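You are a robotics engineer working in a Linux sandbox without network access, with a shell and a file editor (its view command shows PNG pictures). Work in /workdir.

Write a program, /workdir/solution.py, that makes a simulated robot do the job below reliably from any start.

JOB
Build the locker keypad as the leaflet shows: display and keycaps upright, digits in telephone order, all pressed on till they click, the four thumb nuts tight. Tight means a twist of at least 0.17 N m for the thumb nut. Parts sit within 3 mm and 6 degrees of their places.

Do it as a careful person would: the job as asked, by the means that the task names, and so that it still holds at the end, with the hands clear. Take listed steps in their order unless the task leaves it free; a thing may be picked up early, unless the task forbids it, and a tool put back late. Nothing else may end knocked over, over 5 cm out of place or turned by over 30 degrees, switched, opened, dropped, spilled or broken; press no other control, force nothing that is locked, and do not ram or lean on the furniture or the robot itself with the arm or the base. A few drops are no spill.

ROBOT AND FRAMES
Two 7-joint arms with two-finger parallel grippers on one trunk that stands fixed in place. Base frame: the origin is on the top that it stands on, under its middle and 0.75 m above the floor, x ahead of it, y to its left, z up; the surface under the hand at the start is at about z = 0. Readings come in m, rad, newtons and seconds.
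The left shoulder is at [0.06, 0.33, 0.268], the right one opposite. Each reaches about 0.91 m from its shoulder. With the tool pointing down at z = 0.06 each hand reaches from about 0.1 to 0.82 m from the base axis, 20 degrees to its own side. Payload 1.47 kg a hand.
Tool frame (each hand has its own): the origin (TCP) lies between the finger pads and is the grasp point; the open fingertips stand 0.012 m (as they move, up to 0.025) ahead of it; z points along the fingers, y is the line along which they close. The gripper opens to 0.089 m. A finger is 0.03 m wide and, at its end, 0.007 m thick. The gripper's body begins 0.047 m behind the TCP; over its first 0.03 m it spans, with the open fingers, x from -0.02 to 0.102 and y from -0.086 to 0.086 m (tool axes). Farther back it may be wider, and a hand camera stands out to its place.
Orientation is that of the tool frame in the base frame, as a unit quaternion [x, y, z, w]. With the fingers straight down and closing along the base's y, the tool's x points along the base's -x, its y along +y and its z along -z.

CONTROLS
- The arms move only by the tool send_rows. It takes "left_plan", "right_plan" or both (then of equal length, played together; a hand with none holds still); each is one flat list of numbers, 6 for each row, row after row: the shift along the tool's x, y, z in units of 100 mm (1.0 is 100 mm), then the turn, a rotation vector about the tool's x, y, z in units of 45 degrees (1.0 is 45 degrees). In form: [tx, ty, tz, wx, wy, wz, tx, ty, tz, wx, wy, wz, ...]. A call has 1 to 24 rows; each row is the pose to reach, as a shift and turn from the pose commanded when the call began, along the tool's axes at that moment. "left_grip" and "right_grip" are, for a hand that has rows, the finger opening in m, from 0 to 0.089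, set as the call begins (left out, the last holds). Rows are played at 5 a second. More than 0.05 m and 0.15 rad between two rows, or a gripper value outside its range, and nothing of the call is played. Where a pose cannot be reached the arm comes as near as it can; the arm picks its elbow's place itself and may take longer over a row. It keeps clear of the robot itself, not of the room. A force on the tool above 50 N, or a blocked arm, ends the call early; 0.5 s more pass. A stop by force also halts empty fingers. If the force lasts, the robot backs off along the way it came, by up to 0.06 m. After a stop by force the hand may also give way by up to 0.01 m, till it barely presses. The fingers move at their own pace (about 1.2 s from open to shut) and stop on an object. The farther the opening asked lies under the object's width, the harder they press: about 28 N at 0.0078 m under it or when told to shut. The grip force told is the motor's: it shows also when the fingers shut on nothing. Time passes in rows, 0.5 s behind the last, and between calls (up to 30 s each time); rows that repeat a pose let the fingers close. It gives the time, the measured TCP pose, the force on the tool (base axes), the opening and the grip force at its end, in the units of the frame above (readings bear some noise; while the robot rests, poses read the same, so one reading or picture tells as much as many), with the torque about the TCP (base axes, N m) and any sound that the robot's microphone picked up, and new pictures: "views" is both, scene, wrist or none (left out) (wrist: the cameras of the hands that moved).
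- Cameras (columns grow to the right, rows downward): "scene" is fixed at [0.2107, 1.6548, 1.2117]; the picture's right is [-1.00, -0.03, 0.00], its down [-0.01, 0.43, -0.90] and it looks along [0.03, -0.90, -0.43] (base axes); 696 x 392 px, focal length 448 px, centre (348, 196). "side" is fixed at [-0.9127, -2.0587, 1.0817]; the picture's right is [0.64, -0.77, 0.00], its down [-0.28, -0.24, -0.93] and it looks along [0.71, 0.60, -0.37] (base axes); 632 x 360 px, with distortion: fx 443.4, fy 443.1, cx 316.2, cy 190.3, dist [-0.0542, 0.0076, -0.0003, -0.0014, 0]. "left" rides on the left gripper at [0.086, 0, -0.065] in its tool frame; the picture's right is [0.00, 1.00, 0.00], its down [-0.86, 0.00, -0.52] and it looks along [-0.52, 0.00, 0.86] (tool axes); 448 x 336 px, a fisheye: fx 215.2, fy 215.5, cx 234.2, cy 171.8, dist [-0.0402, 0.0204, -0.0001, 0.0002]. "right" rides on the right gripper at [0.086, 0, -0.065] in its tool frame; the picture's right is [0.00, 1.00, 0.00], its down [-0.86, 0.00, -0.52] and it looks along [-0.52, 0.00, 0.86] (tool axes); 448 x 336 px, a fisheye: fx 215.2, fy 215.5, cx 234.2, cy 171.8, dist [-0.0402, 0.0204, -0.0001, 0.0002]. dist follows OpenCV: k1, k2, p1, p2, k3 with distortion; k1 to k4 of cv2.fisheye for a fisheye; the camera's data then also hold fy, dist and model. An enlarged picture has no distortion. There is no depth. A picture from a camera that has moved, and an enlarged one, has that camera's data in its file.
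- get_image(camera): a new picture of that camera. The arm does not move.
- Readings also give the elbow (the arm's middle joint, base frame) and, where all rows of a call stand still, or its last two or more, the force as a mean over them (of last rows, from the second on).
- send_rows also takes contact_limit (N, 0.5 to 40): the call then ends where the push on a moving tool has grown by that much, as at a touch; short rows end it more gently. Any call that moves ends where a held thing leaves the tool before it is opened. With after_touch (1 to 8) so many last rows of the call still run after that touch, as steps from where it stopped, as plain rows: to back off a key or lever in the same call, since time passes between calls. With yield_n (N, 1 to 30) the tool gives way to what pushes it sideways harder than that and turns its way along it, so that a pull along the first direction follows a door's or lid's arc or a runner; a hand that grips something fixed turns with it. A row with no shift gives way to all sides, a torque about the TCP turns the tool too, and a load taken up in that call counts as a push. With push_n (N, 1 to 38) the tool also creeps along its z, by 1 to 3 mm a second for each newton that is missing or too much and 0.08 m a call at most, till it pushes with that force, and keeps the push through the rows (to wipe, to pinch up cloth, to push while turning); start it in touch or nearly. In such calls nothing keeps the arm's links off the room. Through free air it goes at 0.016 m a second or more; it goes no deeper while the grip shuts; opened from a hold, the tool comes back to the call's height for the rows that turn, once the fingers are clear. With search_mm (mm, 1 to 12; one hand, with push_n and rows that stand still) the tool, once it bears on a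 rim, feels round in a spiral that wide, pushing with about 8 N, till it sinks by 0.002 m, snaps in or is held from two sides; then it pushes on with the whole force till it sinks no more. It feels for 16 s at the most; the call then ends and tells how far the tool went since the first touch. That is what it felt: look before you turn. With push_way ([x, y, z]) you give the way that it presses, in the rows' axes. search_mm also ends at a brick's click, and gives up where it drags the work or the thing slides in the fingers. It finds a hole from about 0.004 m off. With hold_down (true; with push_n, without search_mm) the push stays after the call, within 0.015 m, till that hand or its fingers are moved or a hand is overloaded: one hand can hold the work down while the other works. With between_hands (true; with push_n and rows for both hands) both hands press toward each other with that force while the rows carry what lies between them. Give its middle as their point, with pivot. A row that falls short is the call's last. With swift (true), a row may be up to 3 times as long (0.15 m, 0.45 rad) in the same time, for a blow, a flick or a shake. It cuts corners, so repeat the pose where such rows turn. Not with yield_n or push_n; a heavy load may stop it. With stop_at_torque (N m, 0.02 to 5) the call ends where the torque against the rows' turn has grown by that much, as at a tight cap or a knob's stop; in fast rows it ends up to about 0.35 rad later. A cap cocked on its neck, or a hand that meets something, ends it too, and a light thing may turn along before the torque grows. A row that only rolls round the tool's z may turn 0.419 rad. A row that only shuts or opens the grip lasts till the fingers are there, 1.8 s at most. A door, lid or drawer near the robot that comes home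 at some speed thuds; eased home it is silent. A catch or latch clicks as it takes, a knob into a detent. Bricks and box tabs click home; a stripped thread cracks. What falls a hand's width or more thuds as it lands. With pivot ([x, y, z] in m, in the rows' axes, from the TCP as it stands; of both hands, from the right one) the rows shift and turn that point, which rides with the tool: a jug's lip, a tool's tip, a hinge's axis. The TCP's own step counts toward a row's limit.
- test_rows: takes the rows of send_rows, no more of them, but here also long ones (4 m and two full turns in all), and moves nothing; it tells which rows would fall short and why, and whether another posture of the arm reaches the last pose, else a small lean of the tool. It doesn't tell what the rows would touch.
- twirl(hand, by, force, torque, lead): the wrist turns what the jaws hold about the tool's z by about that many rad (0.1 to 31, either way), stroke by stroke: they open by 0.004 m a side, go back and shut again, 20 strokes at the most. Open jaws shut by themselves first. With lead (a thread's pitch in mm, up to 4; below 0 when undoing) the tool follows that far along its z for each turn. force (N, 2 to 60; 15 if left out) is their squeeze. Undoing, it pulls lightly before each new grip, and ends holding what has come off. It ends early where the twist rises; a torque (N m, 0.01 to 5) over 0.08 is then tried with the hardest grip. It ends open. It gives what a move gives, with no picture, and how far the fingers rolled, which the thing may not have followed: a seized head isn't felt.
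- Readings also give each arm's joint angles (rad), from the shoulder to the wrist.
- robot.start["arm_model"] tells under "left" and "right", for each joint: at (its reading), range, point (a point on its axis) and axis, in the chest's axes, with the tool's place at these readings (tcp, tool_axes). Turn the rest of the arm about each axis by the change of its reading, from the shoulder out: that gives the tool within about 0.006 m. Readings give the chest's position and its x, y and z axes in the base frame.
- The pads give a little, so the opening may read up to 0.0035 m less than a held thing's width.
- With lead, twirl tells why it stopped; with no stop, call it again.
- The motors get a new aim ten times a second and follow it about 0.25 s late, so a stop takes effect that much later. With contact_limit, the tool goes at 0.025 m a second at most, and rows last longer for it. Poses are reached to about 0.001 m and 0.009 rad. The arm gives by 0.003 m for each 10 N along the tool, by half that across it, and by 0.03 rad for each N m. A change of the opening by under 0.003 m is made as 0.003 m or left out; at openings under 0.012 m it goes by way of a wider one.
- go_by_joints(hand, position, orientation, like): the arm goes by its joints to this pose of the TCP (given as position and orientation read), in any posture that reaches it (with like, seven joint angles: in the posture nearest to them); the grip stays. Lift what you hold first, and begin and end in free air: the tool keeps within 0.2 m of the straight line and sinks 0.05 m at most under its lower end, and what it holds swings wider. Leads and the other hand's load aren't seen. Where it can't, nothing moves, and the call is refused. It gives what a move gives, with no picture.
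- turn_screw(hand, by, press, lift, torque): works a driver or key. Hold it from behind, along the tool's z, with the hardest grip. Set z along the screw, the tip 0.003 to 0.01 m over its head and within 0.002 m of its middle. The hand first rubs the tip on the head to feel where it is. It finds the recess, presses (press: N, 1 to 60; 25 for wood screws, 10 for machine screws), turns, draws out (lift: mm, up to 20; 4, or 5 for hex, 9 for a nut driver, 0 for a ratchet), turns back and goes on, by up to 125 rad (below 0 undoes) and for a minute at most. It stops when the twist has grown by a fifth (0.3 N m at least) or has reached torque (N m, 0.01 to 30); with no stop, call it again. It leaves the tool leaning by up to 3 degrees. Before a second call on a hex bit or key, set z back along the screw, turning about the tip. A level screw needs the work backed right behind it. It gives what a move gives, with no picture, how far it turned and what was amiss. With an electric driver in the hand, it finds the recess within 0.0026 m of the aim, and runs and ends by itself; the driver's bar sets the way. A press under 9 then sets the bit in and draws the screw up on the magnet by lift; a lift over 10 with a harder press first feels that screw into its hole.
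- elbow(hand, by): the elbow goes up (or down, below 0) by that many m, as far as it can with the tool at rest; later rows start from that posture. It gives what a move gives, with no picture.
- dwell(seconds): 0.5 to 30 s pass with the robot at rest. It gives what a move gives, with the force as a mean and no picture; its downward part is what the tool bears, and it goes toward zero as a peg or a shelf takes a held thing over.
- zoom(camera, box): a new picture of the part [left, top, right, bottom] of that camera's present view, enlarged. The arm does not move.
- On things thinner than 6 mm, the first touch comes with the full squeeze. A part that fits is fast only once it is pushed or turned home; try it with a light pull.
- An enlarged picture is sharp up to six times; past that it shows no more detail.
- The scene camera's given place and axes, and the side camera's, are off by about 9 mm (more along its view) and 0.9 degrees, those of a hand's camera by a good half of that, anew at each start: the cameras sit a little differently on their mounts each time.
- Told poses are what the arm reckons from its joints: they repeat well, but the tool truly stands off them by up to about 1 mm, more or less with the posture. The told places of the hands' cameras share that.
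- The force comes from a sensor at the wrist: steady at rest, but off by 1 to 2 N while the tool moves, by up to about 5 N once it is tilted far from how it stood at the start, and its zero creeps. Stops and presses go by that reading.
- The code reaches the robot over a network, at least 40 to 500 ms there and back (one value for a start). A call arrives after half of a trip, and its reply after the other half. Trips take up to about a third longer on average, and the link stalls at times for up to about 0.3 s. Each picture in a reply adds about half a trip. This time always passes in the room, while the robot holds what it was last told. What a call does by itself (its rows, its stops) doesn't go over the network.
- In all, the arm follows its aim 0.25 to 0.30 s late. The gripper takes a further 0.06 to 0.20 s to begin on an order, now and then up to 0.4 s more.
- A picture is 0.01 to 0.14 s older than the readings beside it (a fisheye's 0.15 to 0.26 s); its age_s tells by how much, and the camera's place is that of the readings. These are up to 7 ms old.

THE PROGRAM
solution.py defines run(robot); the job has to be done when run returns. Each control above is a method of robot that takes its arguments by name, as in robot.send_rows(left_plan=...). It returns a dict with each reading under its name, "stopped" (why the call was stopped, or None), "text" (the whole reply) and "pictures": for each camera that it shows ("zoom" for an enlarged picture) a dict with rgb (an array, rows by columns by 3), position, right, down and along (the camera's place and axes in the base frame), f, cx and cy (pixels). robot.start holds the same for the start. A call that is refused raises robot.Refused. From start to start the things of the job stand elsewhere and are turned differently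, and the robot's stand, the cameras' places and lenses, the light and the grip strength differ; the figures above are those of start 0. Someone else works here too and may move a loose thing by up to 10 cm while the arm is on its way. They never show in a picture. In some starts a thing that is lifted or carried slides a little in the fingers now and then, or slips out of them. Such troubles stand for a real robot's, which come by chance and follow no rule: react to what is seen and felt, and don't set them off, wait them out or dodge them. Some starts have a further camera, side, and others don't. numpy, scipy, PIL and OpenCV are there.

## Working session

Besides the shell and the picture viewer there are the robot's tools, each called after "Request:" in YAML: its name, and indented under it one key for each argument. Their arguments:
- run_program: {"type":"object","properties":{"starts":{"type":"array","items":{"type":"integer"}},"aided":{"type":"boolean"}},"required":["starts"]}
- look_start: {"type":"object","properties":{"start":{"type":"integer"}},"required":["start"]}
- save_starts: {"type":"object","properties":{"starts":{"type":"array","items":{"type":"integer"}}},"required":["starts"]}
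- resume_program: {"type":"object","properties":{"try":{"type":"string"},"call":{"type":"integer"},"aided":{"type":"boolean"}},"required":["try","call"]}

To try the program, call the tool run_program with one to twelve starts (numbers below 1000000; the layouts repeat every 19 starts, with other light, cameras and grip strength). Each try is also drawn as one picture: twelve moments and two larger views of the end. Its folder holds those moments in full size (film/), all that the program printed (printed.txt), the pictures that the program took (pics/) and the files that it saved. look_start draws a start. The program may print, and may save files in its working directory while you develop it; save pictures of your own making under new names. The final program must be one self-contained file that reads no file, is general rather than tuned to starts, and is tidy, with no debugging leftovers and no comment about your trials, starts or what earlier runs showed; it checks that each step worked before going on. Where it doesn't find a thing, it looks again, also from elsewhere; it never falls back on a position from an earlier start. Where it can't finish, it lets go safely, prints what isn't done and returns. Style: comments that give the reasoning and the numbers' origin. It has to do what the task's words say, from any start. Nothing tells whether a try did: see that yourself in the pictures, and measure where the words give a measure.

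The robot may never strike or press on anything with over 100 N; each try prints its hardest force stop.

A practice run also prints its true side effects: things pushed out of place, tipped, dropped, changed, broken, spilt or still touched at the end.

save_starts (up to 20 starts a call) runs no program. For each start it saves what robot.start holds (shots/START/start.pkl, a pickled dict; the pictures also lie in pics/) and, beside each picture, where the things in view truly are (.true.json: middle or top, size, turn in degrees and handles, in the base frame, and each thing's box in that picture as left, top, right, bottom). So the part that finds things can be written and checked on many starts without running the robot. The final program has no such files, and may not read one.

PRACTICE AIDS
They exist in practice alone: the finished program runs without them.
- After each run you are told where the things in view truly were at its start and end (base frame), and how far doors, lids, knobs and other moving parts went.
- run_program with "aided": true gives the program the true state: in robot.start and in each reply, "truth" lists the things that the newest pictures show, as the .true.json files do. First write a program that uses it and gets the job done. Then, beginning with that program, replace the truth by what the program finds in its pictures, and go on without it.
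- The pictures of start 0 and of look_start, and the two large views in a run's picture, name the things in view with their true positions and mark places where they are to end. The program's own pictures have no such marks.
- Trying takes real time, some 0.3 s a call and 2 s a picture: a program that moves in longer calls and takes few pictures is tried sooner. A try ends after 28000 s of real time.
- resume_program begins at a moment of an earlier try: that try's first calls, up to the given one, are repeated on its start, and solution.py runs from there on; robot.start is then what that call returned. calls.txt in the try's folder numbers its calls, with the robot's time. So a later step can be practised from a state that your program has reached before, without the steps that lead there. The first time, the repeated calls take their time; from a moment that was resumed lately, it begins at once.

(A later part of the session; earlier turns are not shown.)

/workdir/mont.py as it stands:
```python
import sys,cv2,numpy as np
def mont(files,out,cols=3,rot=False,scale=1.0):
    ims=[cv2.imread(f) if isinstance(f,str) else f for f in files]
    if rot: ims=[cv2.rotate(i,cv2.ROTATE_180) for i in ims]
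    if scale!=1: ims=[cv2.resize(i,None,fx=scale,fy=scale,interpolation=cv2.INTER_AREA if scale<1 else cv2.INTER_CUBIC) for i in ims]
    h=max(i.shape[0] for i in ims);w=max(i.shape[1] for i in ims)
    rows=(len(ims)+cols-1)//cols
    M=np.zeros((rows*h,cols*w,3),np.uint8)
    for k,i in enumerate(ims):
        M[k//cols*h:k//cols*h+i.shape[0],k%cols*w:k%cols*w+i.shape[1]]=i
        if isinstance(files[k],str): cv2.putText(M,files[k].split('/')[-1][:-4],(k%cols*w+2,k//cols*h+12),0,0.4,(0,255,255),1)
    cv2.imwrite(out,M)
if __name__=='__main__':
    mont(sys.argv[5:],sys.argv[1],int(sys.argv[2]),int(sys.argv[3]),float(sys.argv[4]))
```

View /workdir/m1.png

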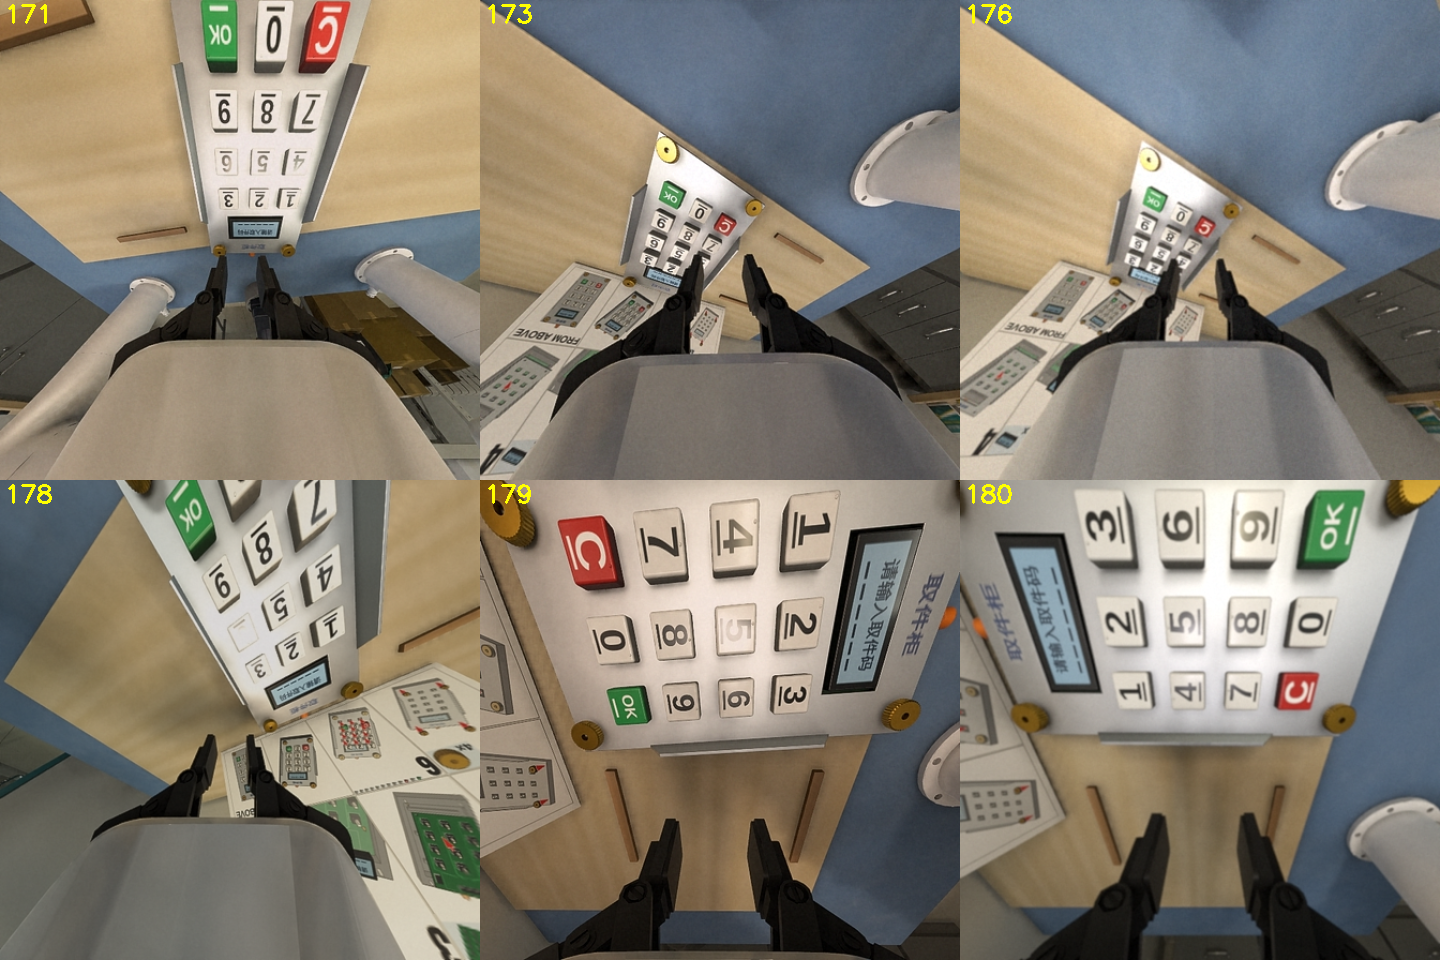

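View /workdir/m2.png

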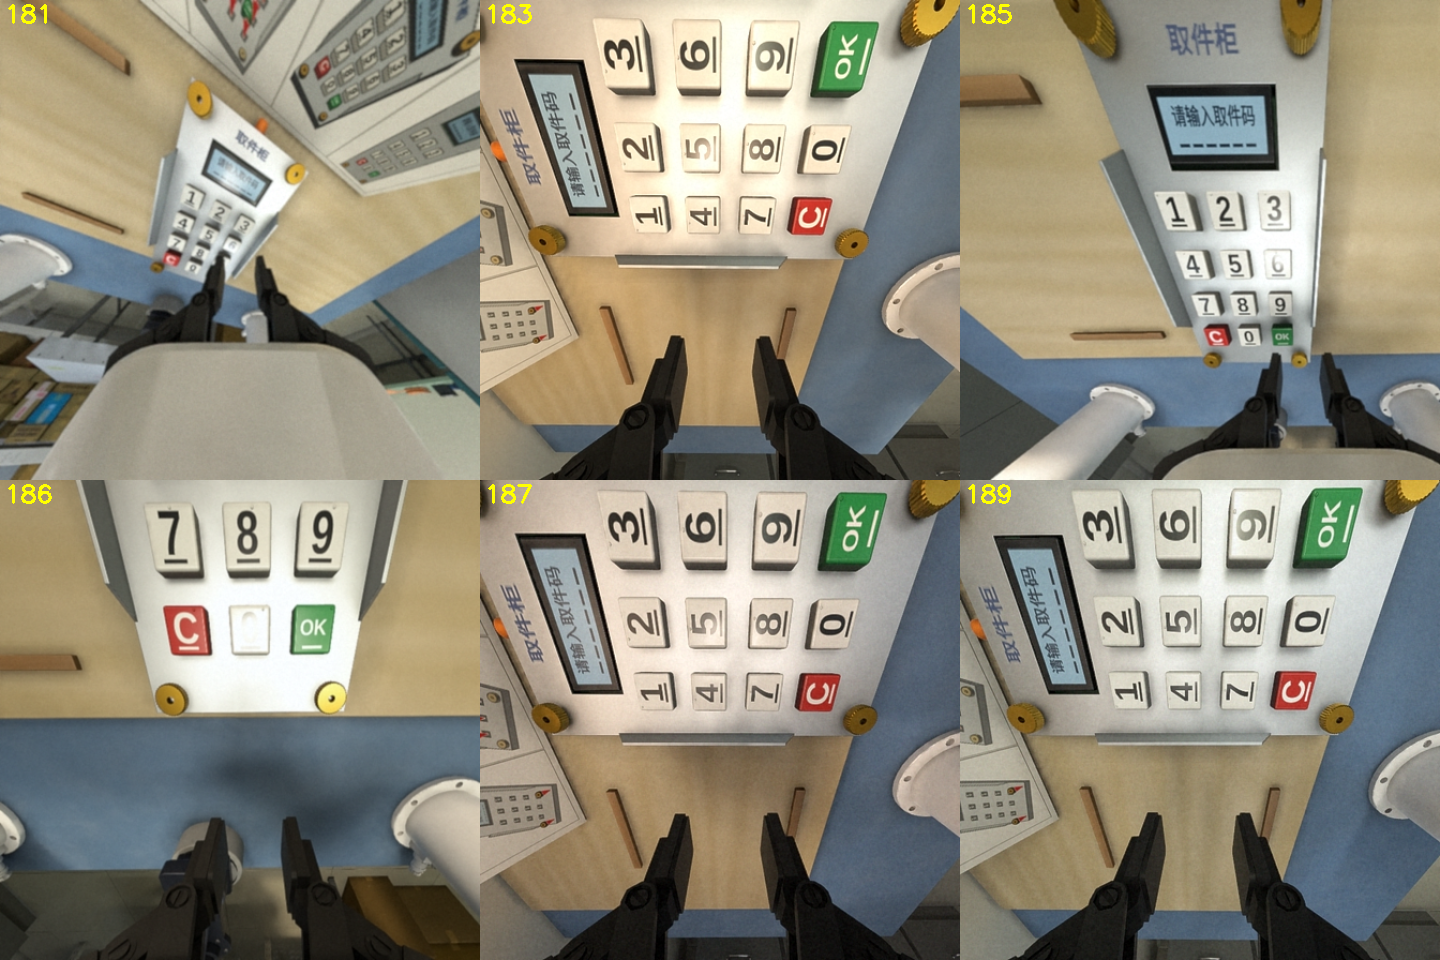

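```bash
cd /workdir; cat > lastn.py <<'E'
import sys,glob,cv2
from mont import mont
run=sys.argv[1]; out=sys.argv[2]; ims=[]
for s in sys.argv[3:]:
    fs=sorted(glob.glob('runs/%s_start%s/pics/*_zoom.png'%(run,s)),key=lambda f:int(f.split('/')[-1].split('_')[0]))
    for f in fs[-5:-1]:
        im=cv2.resize(cv2.imread(f),(420,420),interpolation=cv2.INTER_AREA)
        cv2.putText(im,s+' '+f.split('/')[-1][:4],(4,22),0,0.7,(0,255,255),2); ims.append(im)
mont(ims,out,4)
E
python3 lastn.py 057 m1.png 171 173 176; python3 lastn.py 057 m2.png 178 181 186; for s in 171 173 176 178 181 186; do echo == $s; tail -8 runs/057_start$s/calls.txt | cut -c1-140; done
```

```text
== 171
1046 1814.7 s zoom
1047 1817.7 s test_rows
1048 1819.4 s send_rows
1049 1819.6 s zoom
1050 1820.8 s test_rows
1051 1823.1 s send_rows
1052 1825.4 s send_rows
1053 1827.1 s elbow
== 173
994 1988.9 s elbow
995 1989.3 s zoom
996 1991.9 s test_rows
997 1994.2 s send_rows
998 1995.4 s elbow
999 1995.7 s zoom
1000 1997.3 s test_rows
1001 2000.9 s send_rows
== 176
1026 1685.2 s elbow
1027 1685.3 s zoom
1028 1687.6 s test_rows
1029 1689.7 s send_rows
1030 1690.6 s elbow
1031 1690.7 s zoom
1032 1691.9 s test_rows
1033 1695.3 s send_rows
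== 178
974 1733.3 s send_rows
975 1733.5 s zoom
976 1736.1 s test_rows
977 1738.3 s send_rows
978 1738.5 s zoom
979 1739.8 s test_rows
980 1742.1 s send_rows
981 1743.7 s send_rows
== 181
792 1565.3 s test_rows
793 1567.6 s send_rows
794 1567.9 s zoom
795 1569.1 s test_rows
796 1572.4 s send_rows
797 1574.0 s elbow
798 1575.8 s send_rows
799 1577.3 s elbow
== 186
920 1536.9 s elbow
921 1537.0 s zoom
922 1538.0 s test_rows
923 1540.4 s send_rows
924 1541.5 s elbow
925 1543.8 s send_rows
926 1545.3 s elbow
927 1546.7 s send_rows
```

View /workdir/m1.png

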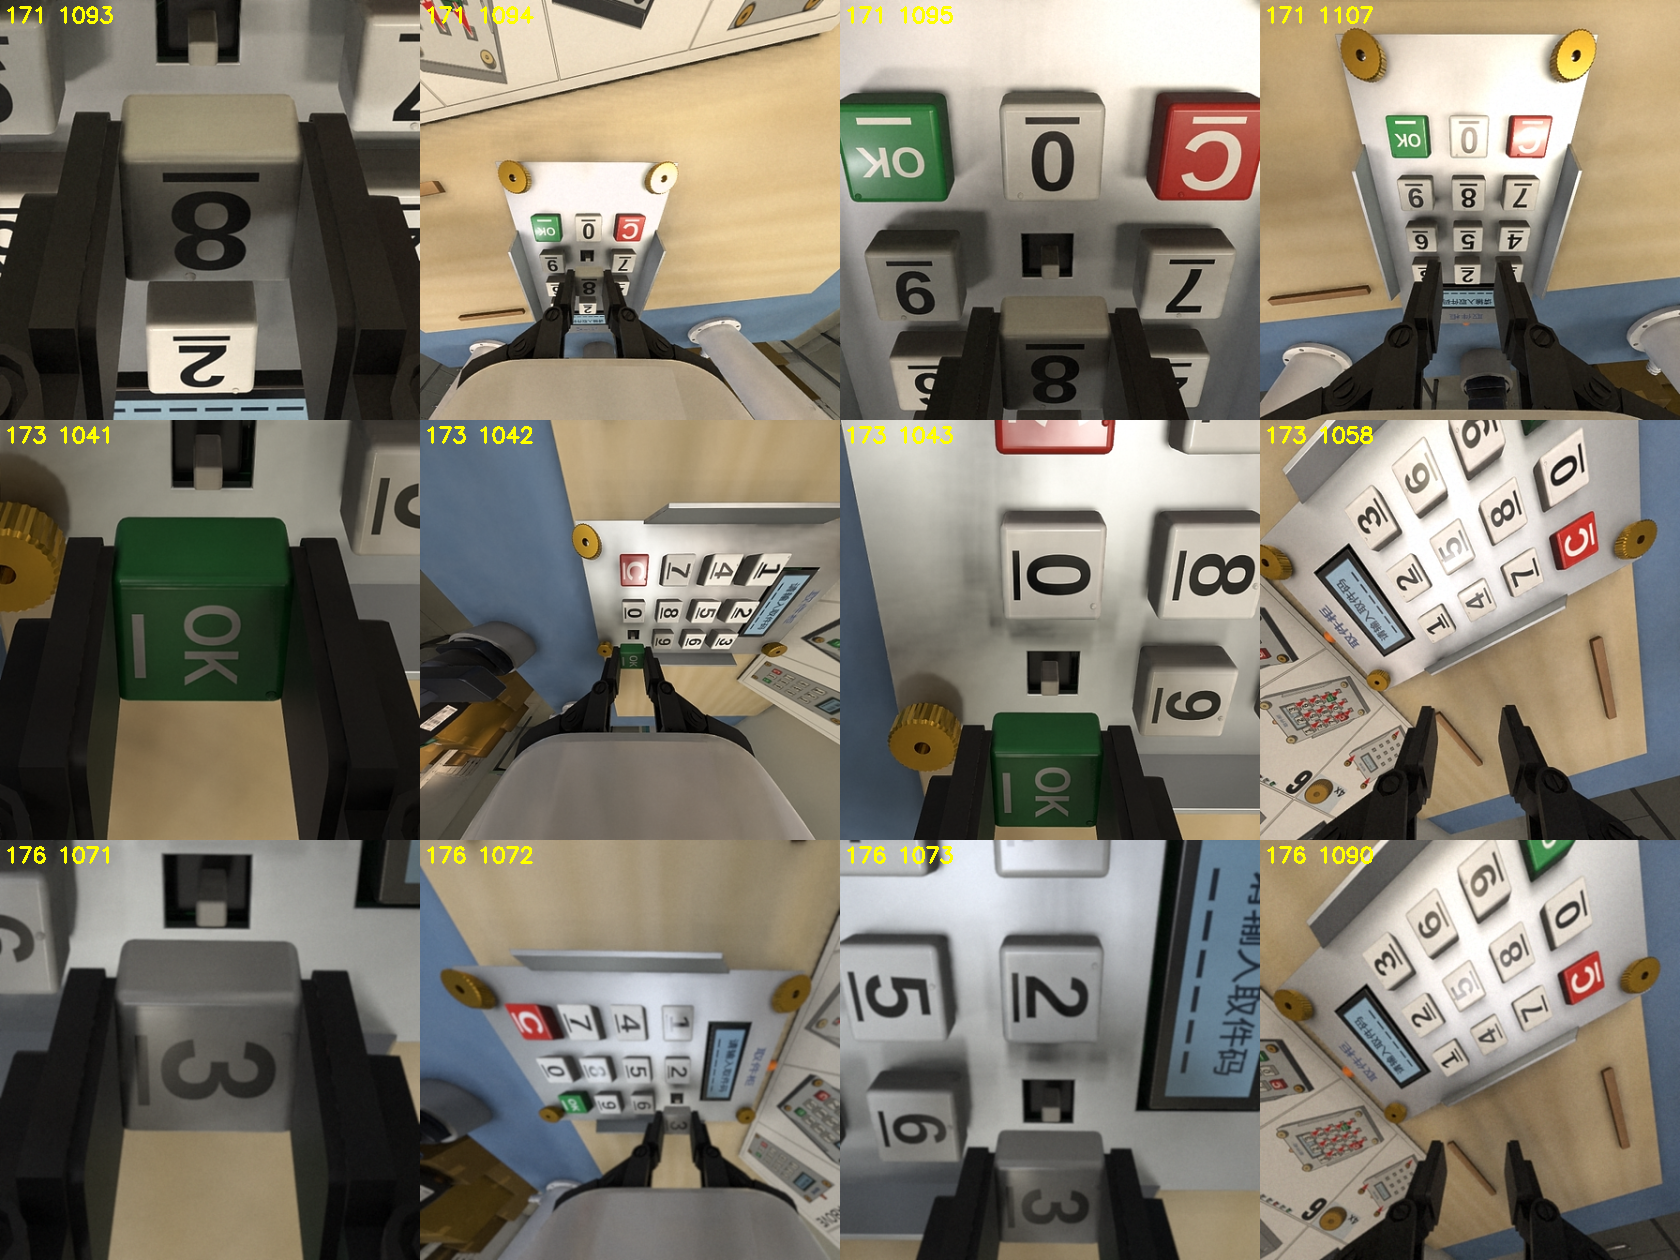

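View /workdir/m2.png

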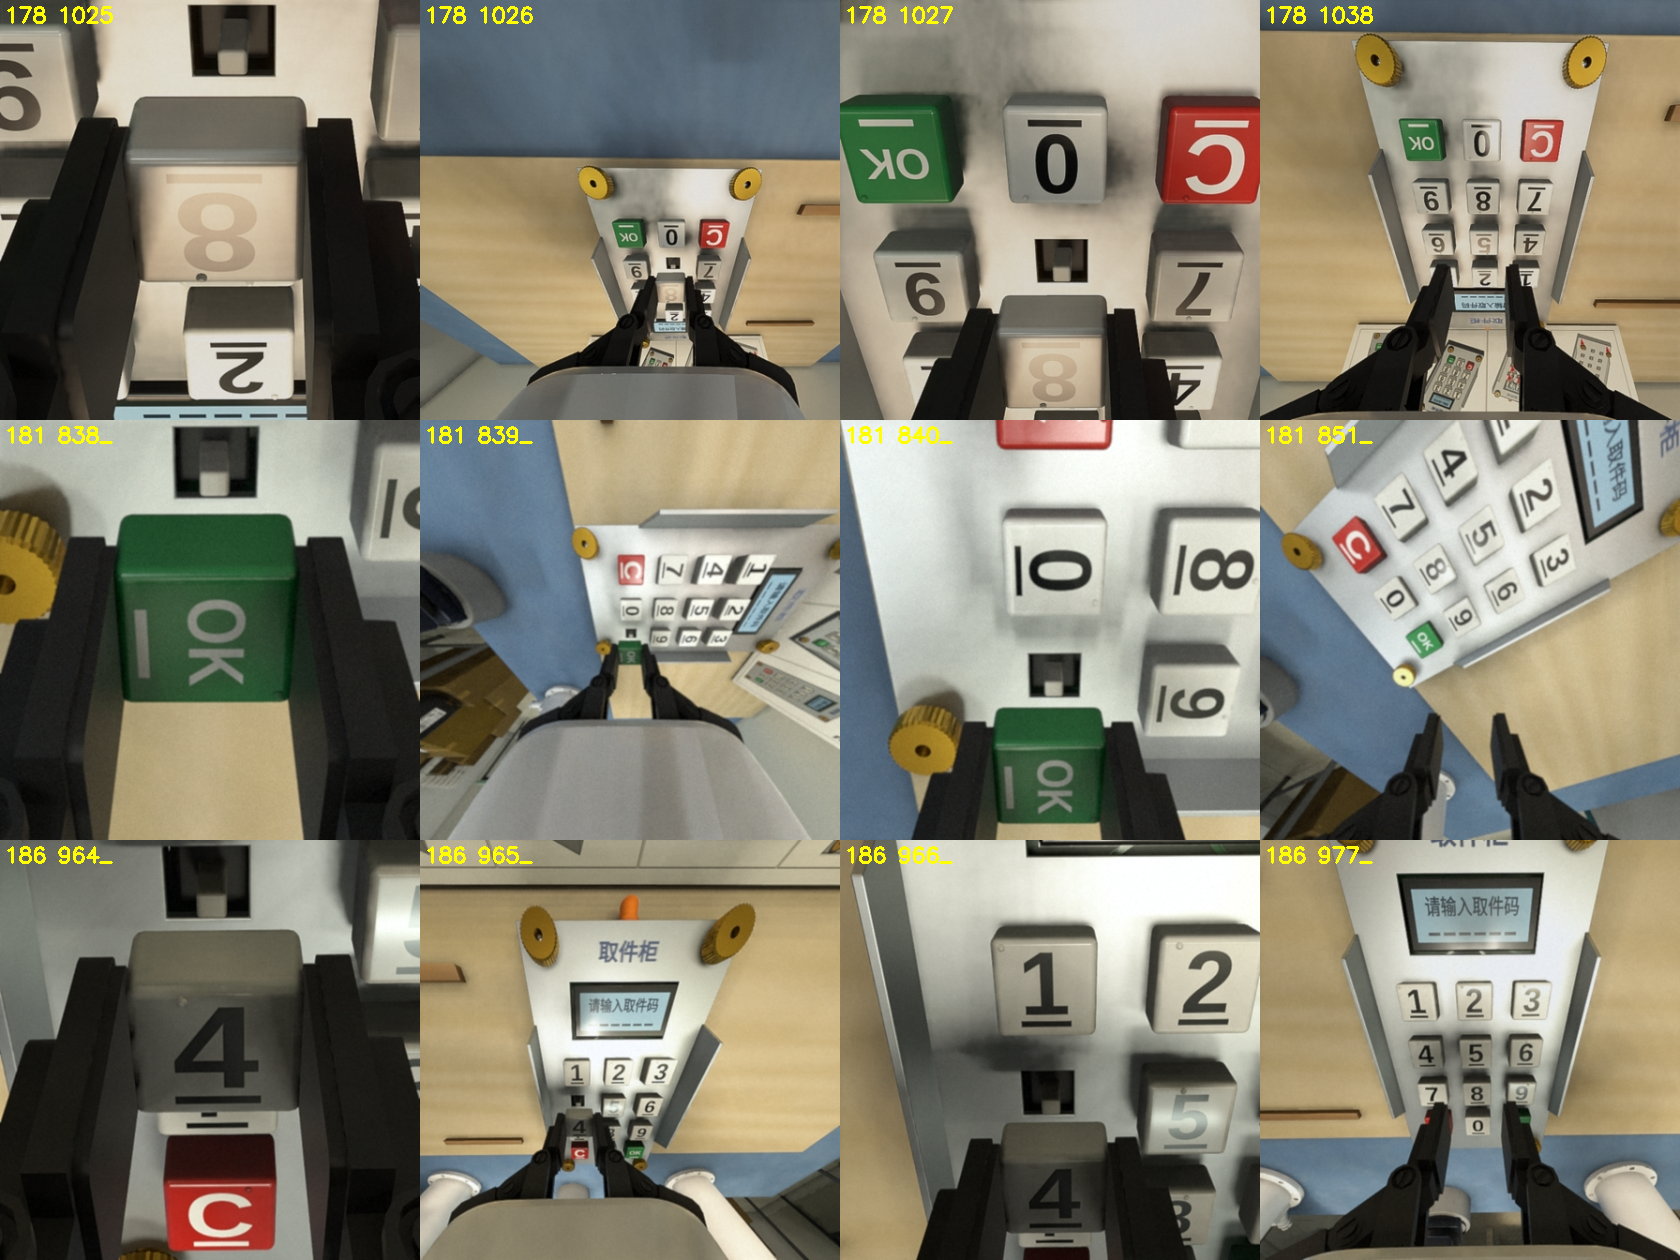

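```bash
cd /workdir; cmp solution.py runs/057_start171/solution.py && echo same; grep -n -i "trial\|earlier run\|debug\|TODO\|start [0-9]\|run [0-9]\|log(\|note(\|checkpoint\|imwrite\|open(" solution.py | head; grep -n "print(" solution.py; sed -n 1,40p solution.py; for s in 171 173 176 180 183 189; do echo == $s; cat runs/057_start$s/printed.txt | cut -c1-160; done
```

```text
same
381:        r, g, b = cv2.split(np.log(cv2.GaussianBlur(self.image, (0, 0), 1.0) + 6))
606:def read_print(shape, pose, views):
625:    upright, label, correlation = read_print(shape, pose, views)
628:        again = read_print(shape, upright, views)
1644:            upright, label, correlation = read_print(part.shape, pose, [view])
1968:                print(f"Looking anew, as {mishap}.")
1975:            upright, label, correlation = read_print(part.shape, part.pose, views[-1:])
2009:        print(f"Not fitted or not made fast: {', '.join(undone)}.")
2011:        print(f"All is fitted, but these prints were not seen upright on their seats: {', '.join(unread)}.")
2013:        print("The keypad is built.")
"""Builds the locker keypad in the leaflet's order: board, display, plate, four thumb nuts, twelve keycaps.

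The hands' cameras look the table over and are calibrated on the big parts. Every part is then
found by laying a model of its edges on enlarged pictures, and caps and display are told apart,
and turned upright, by their prints. A part is measured again in the fingers, lowered onto its
seat by feel, and pressed till it clicks or run down till it is tight. Whenever a check fails,
the hands are emptied, the table is looked over anew and the step is tried again. At the end
every print is read once more on its seat.

Lengths are in m and angles in rad unless said otherwise; poses are in the robot's base frame.
"""

import collections
import contextlib
import functools
import itertools

import cv2
import numpy as np
from scipy import ndimage
from scipy.spatial.transform import Rotation

MM = 1e-3
DEG = np.pi / 180
X, Y, Z = np.eye(3)


class Trouble(Exception):
    """A step has failed in a way that calls for a new look and a new attempt."""


class NoWay(Trouble):
    """An arm has no free way to its aim."""


# ---------------------------------------------------------------- geometry

def unit(v):
    return v / np.maximum(np.linalg.norm(v, axis=-1, keepdims=True), 1e-12)

== 171
Looking anew, as the left arm was stopped in row 6 (left hand): the held thing left the tool; the commanded pose is now the measured one.
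Looking anew, as the keycap is not where it was.
Looking anew, as the right arm was stopped in row 11 (right hand): the held thing left the tool; the commanded pose is now the measured one.
The keypad is built.
== 173
Looking anew, as the front plate would not go home.
Looking anew, as the left arm was stopped in row 6 (left hand): the held thing left the tool; the commanded pose is now the measured one.
The keypad is built.
== 176
Looking anew, as the thumb nut is not rightly in the fingers.
Looking anew, as the keycap is not rightly in the fingers.
The keypad is built.
== 180
Looking anew, as the left arm has no way to the thumb nut's seat.
Looking anew, as a finger met something on its way to the thumb nut.
The keypad is built.
== 183
Looking anew, as the left arm was stopped in row 7 (left hand): the held thing left the tool; the commanded pose is now the measured one.
The keypad is built.
== 189
Looking anew, as a finger met something on its way to the keycap.
The keypad is built.
```

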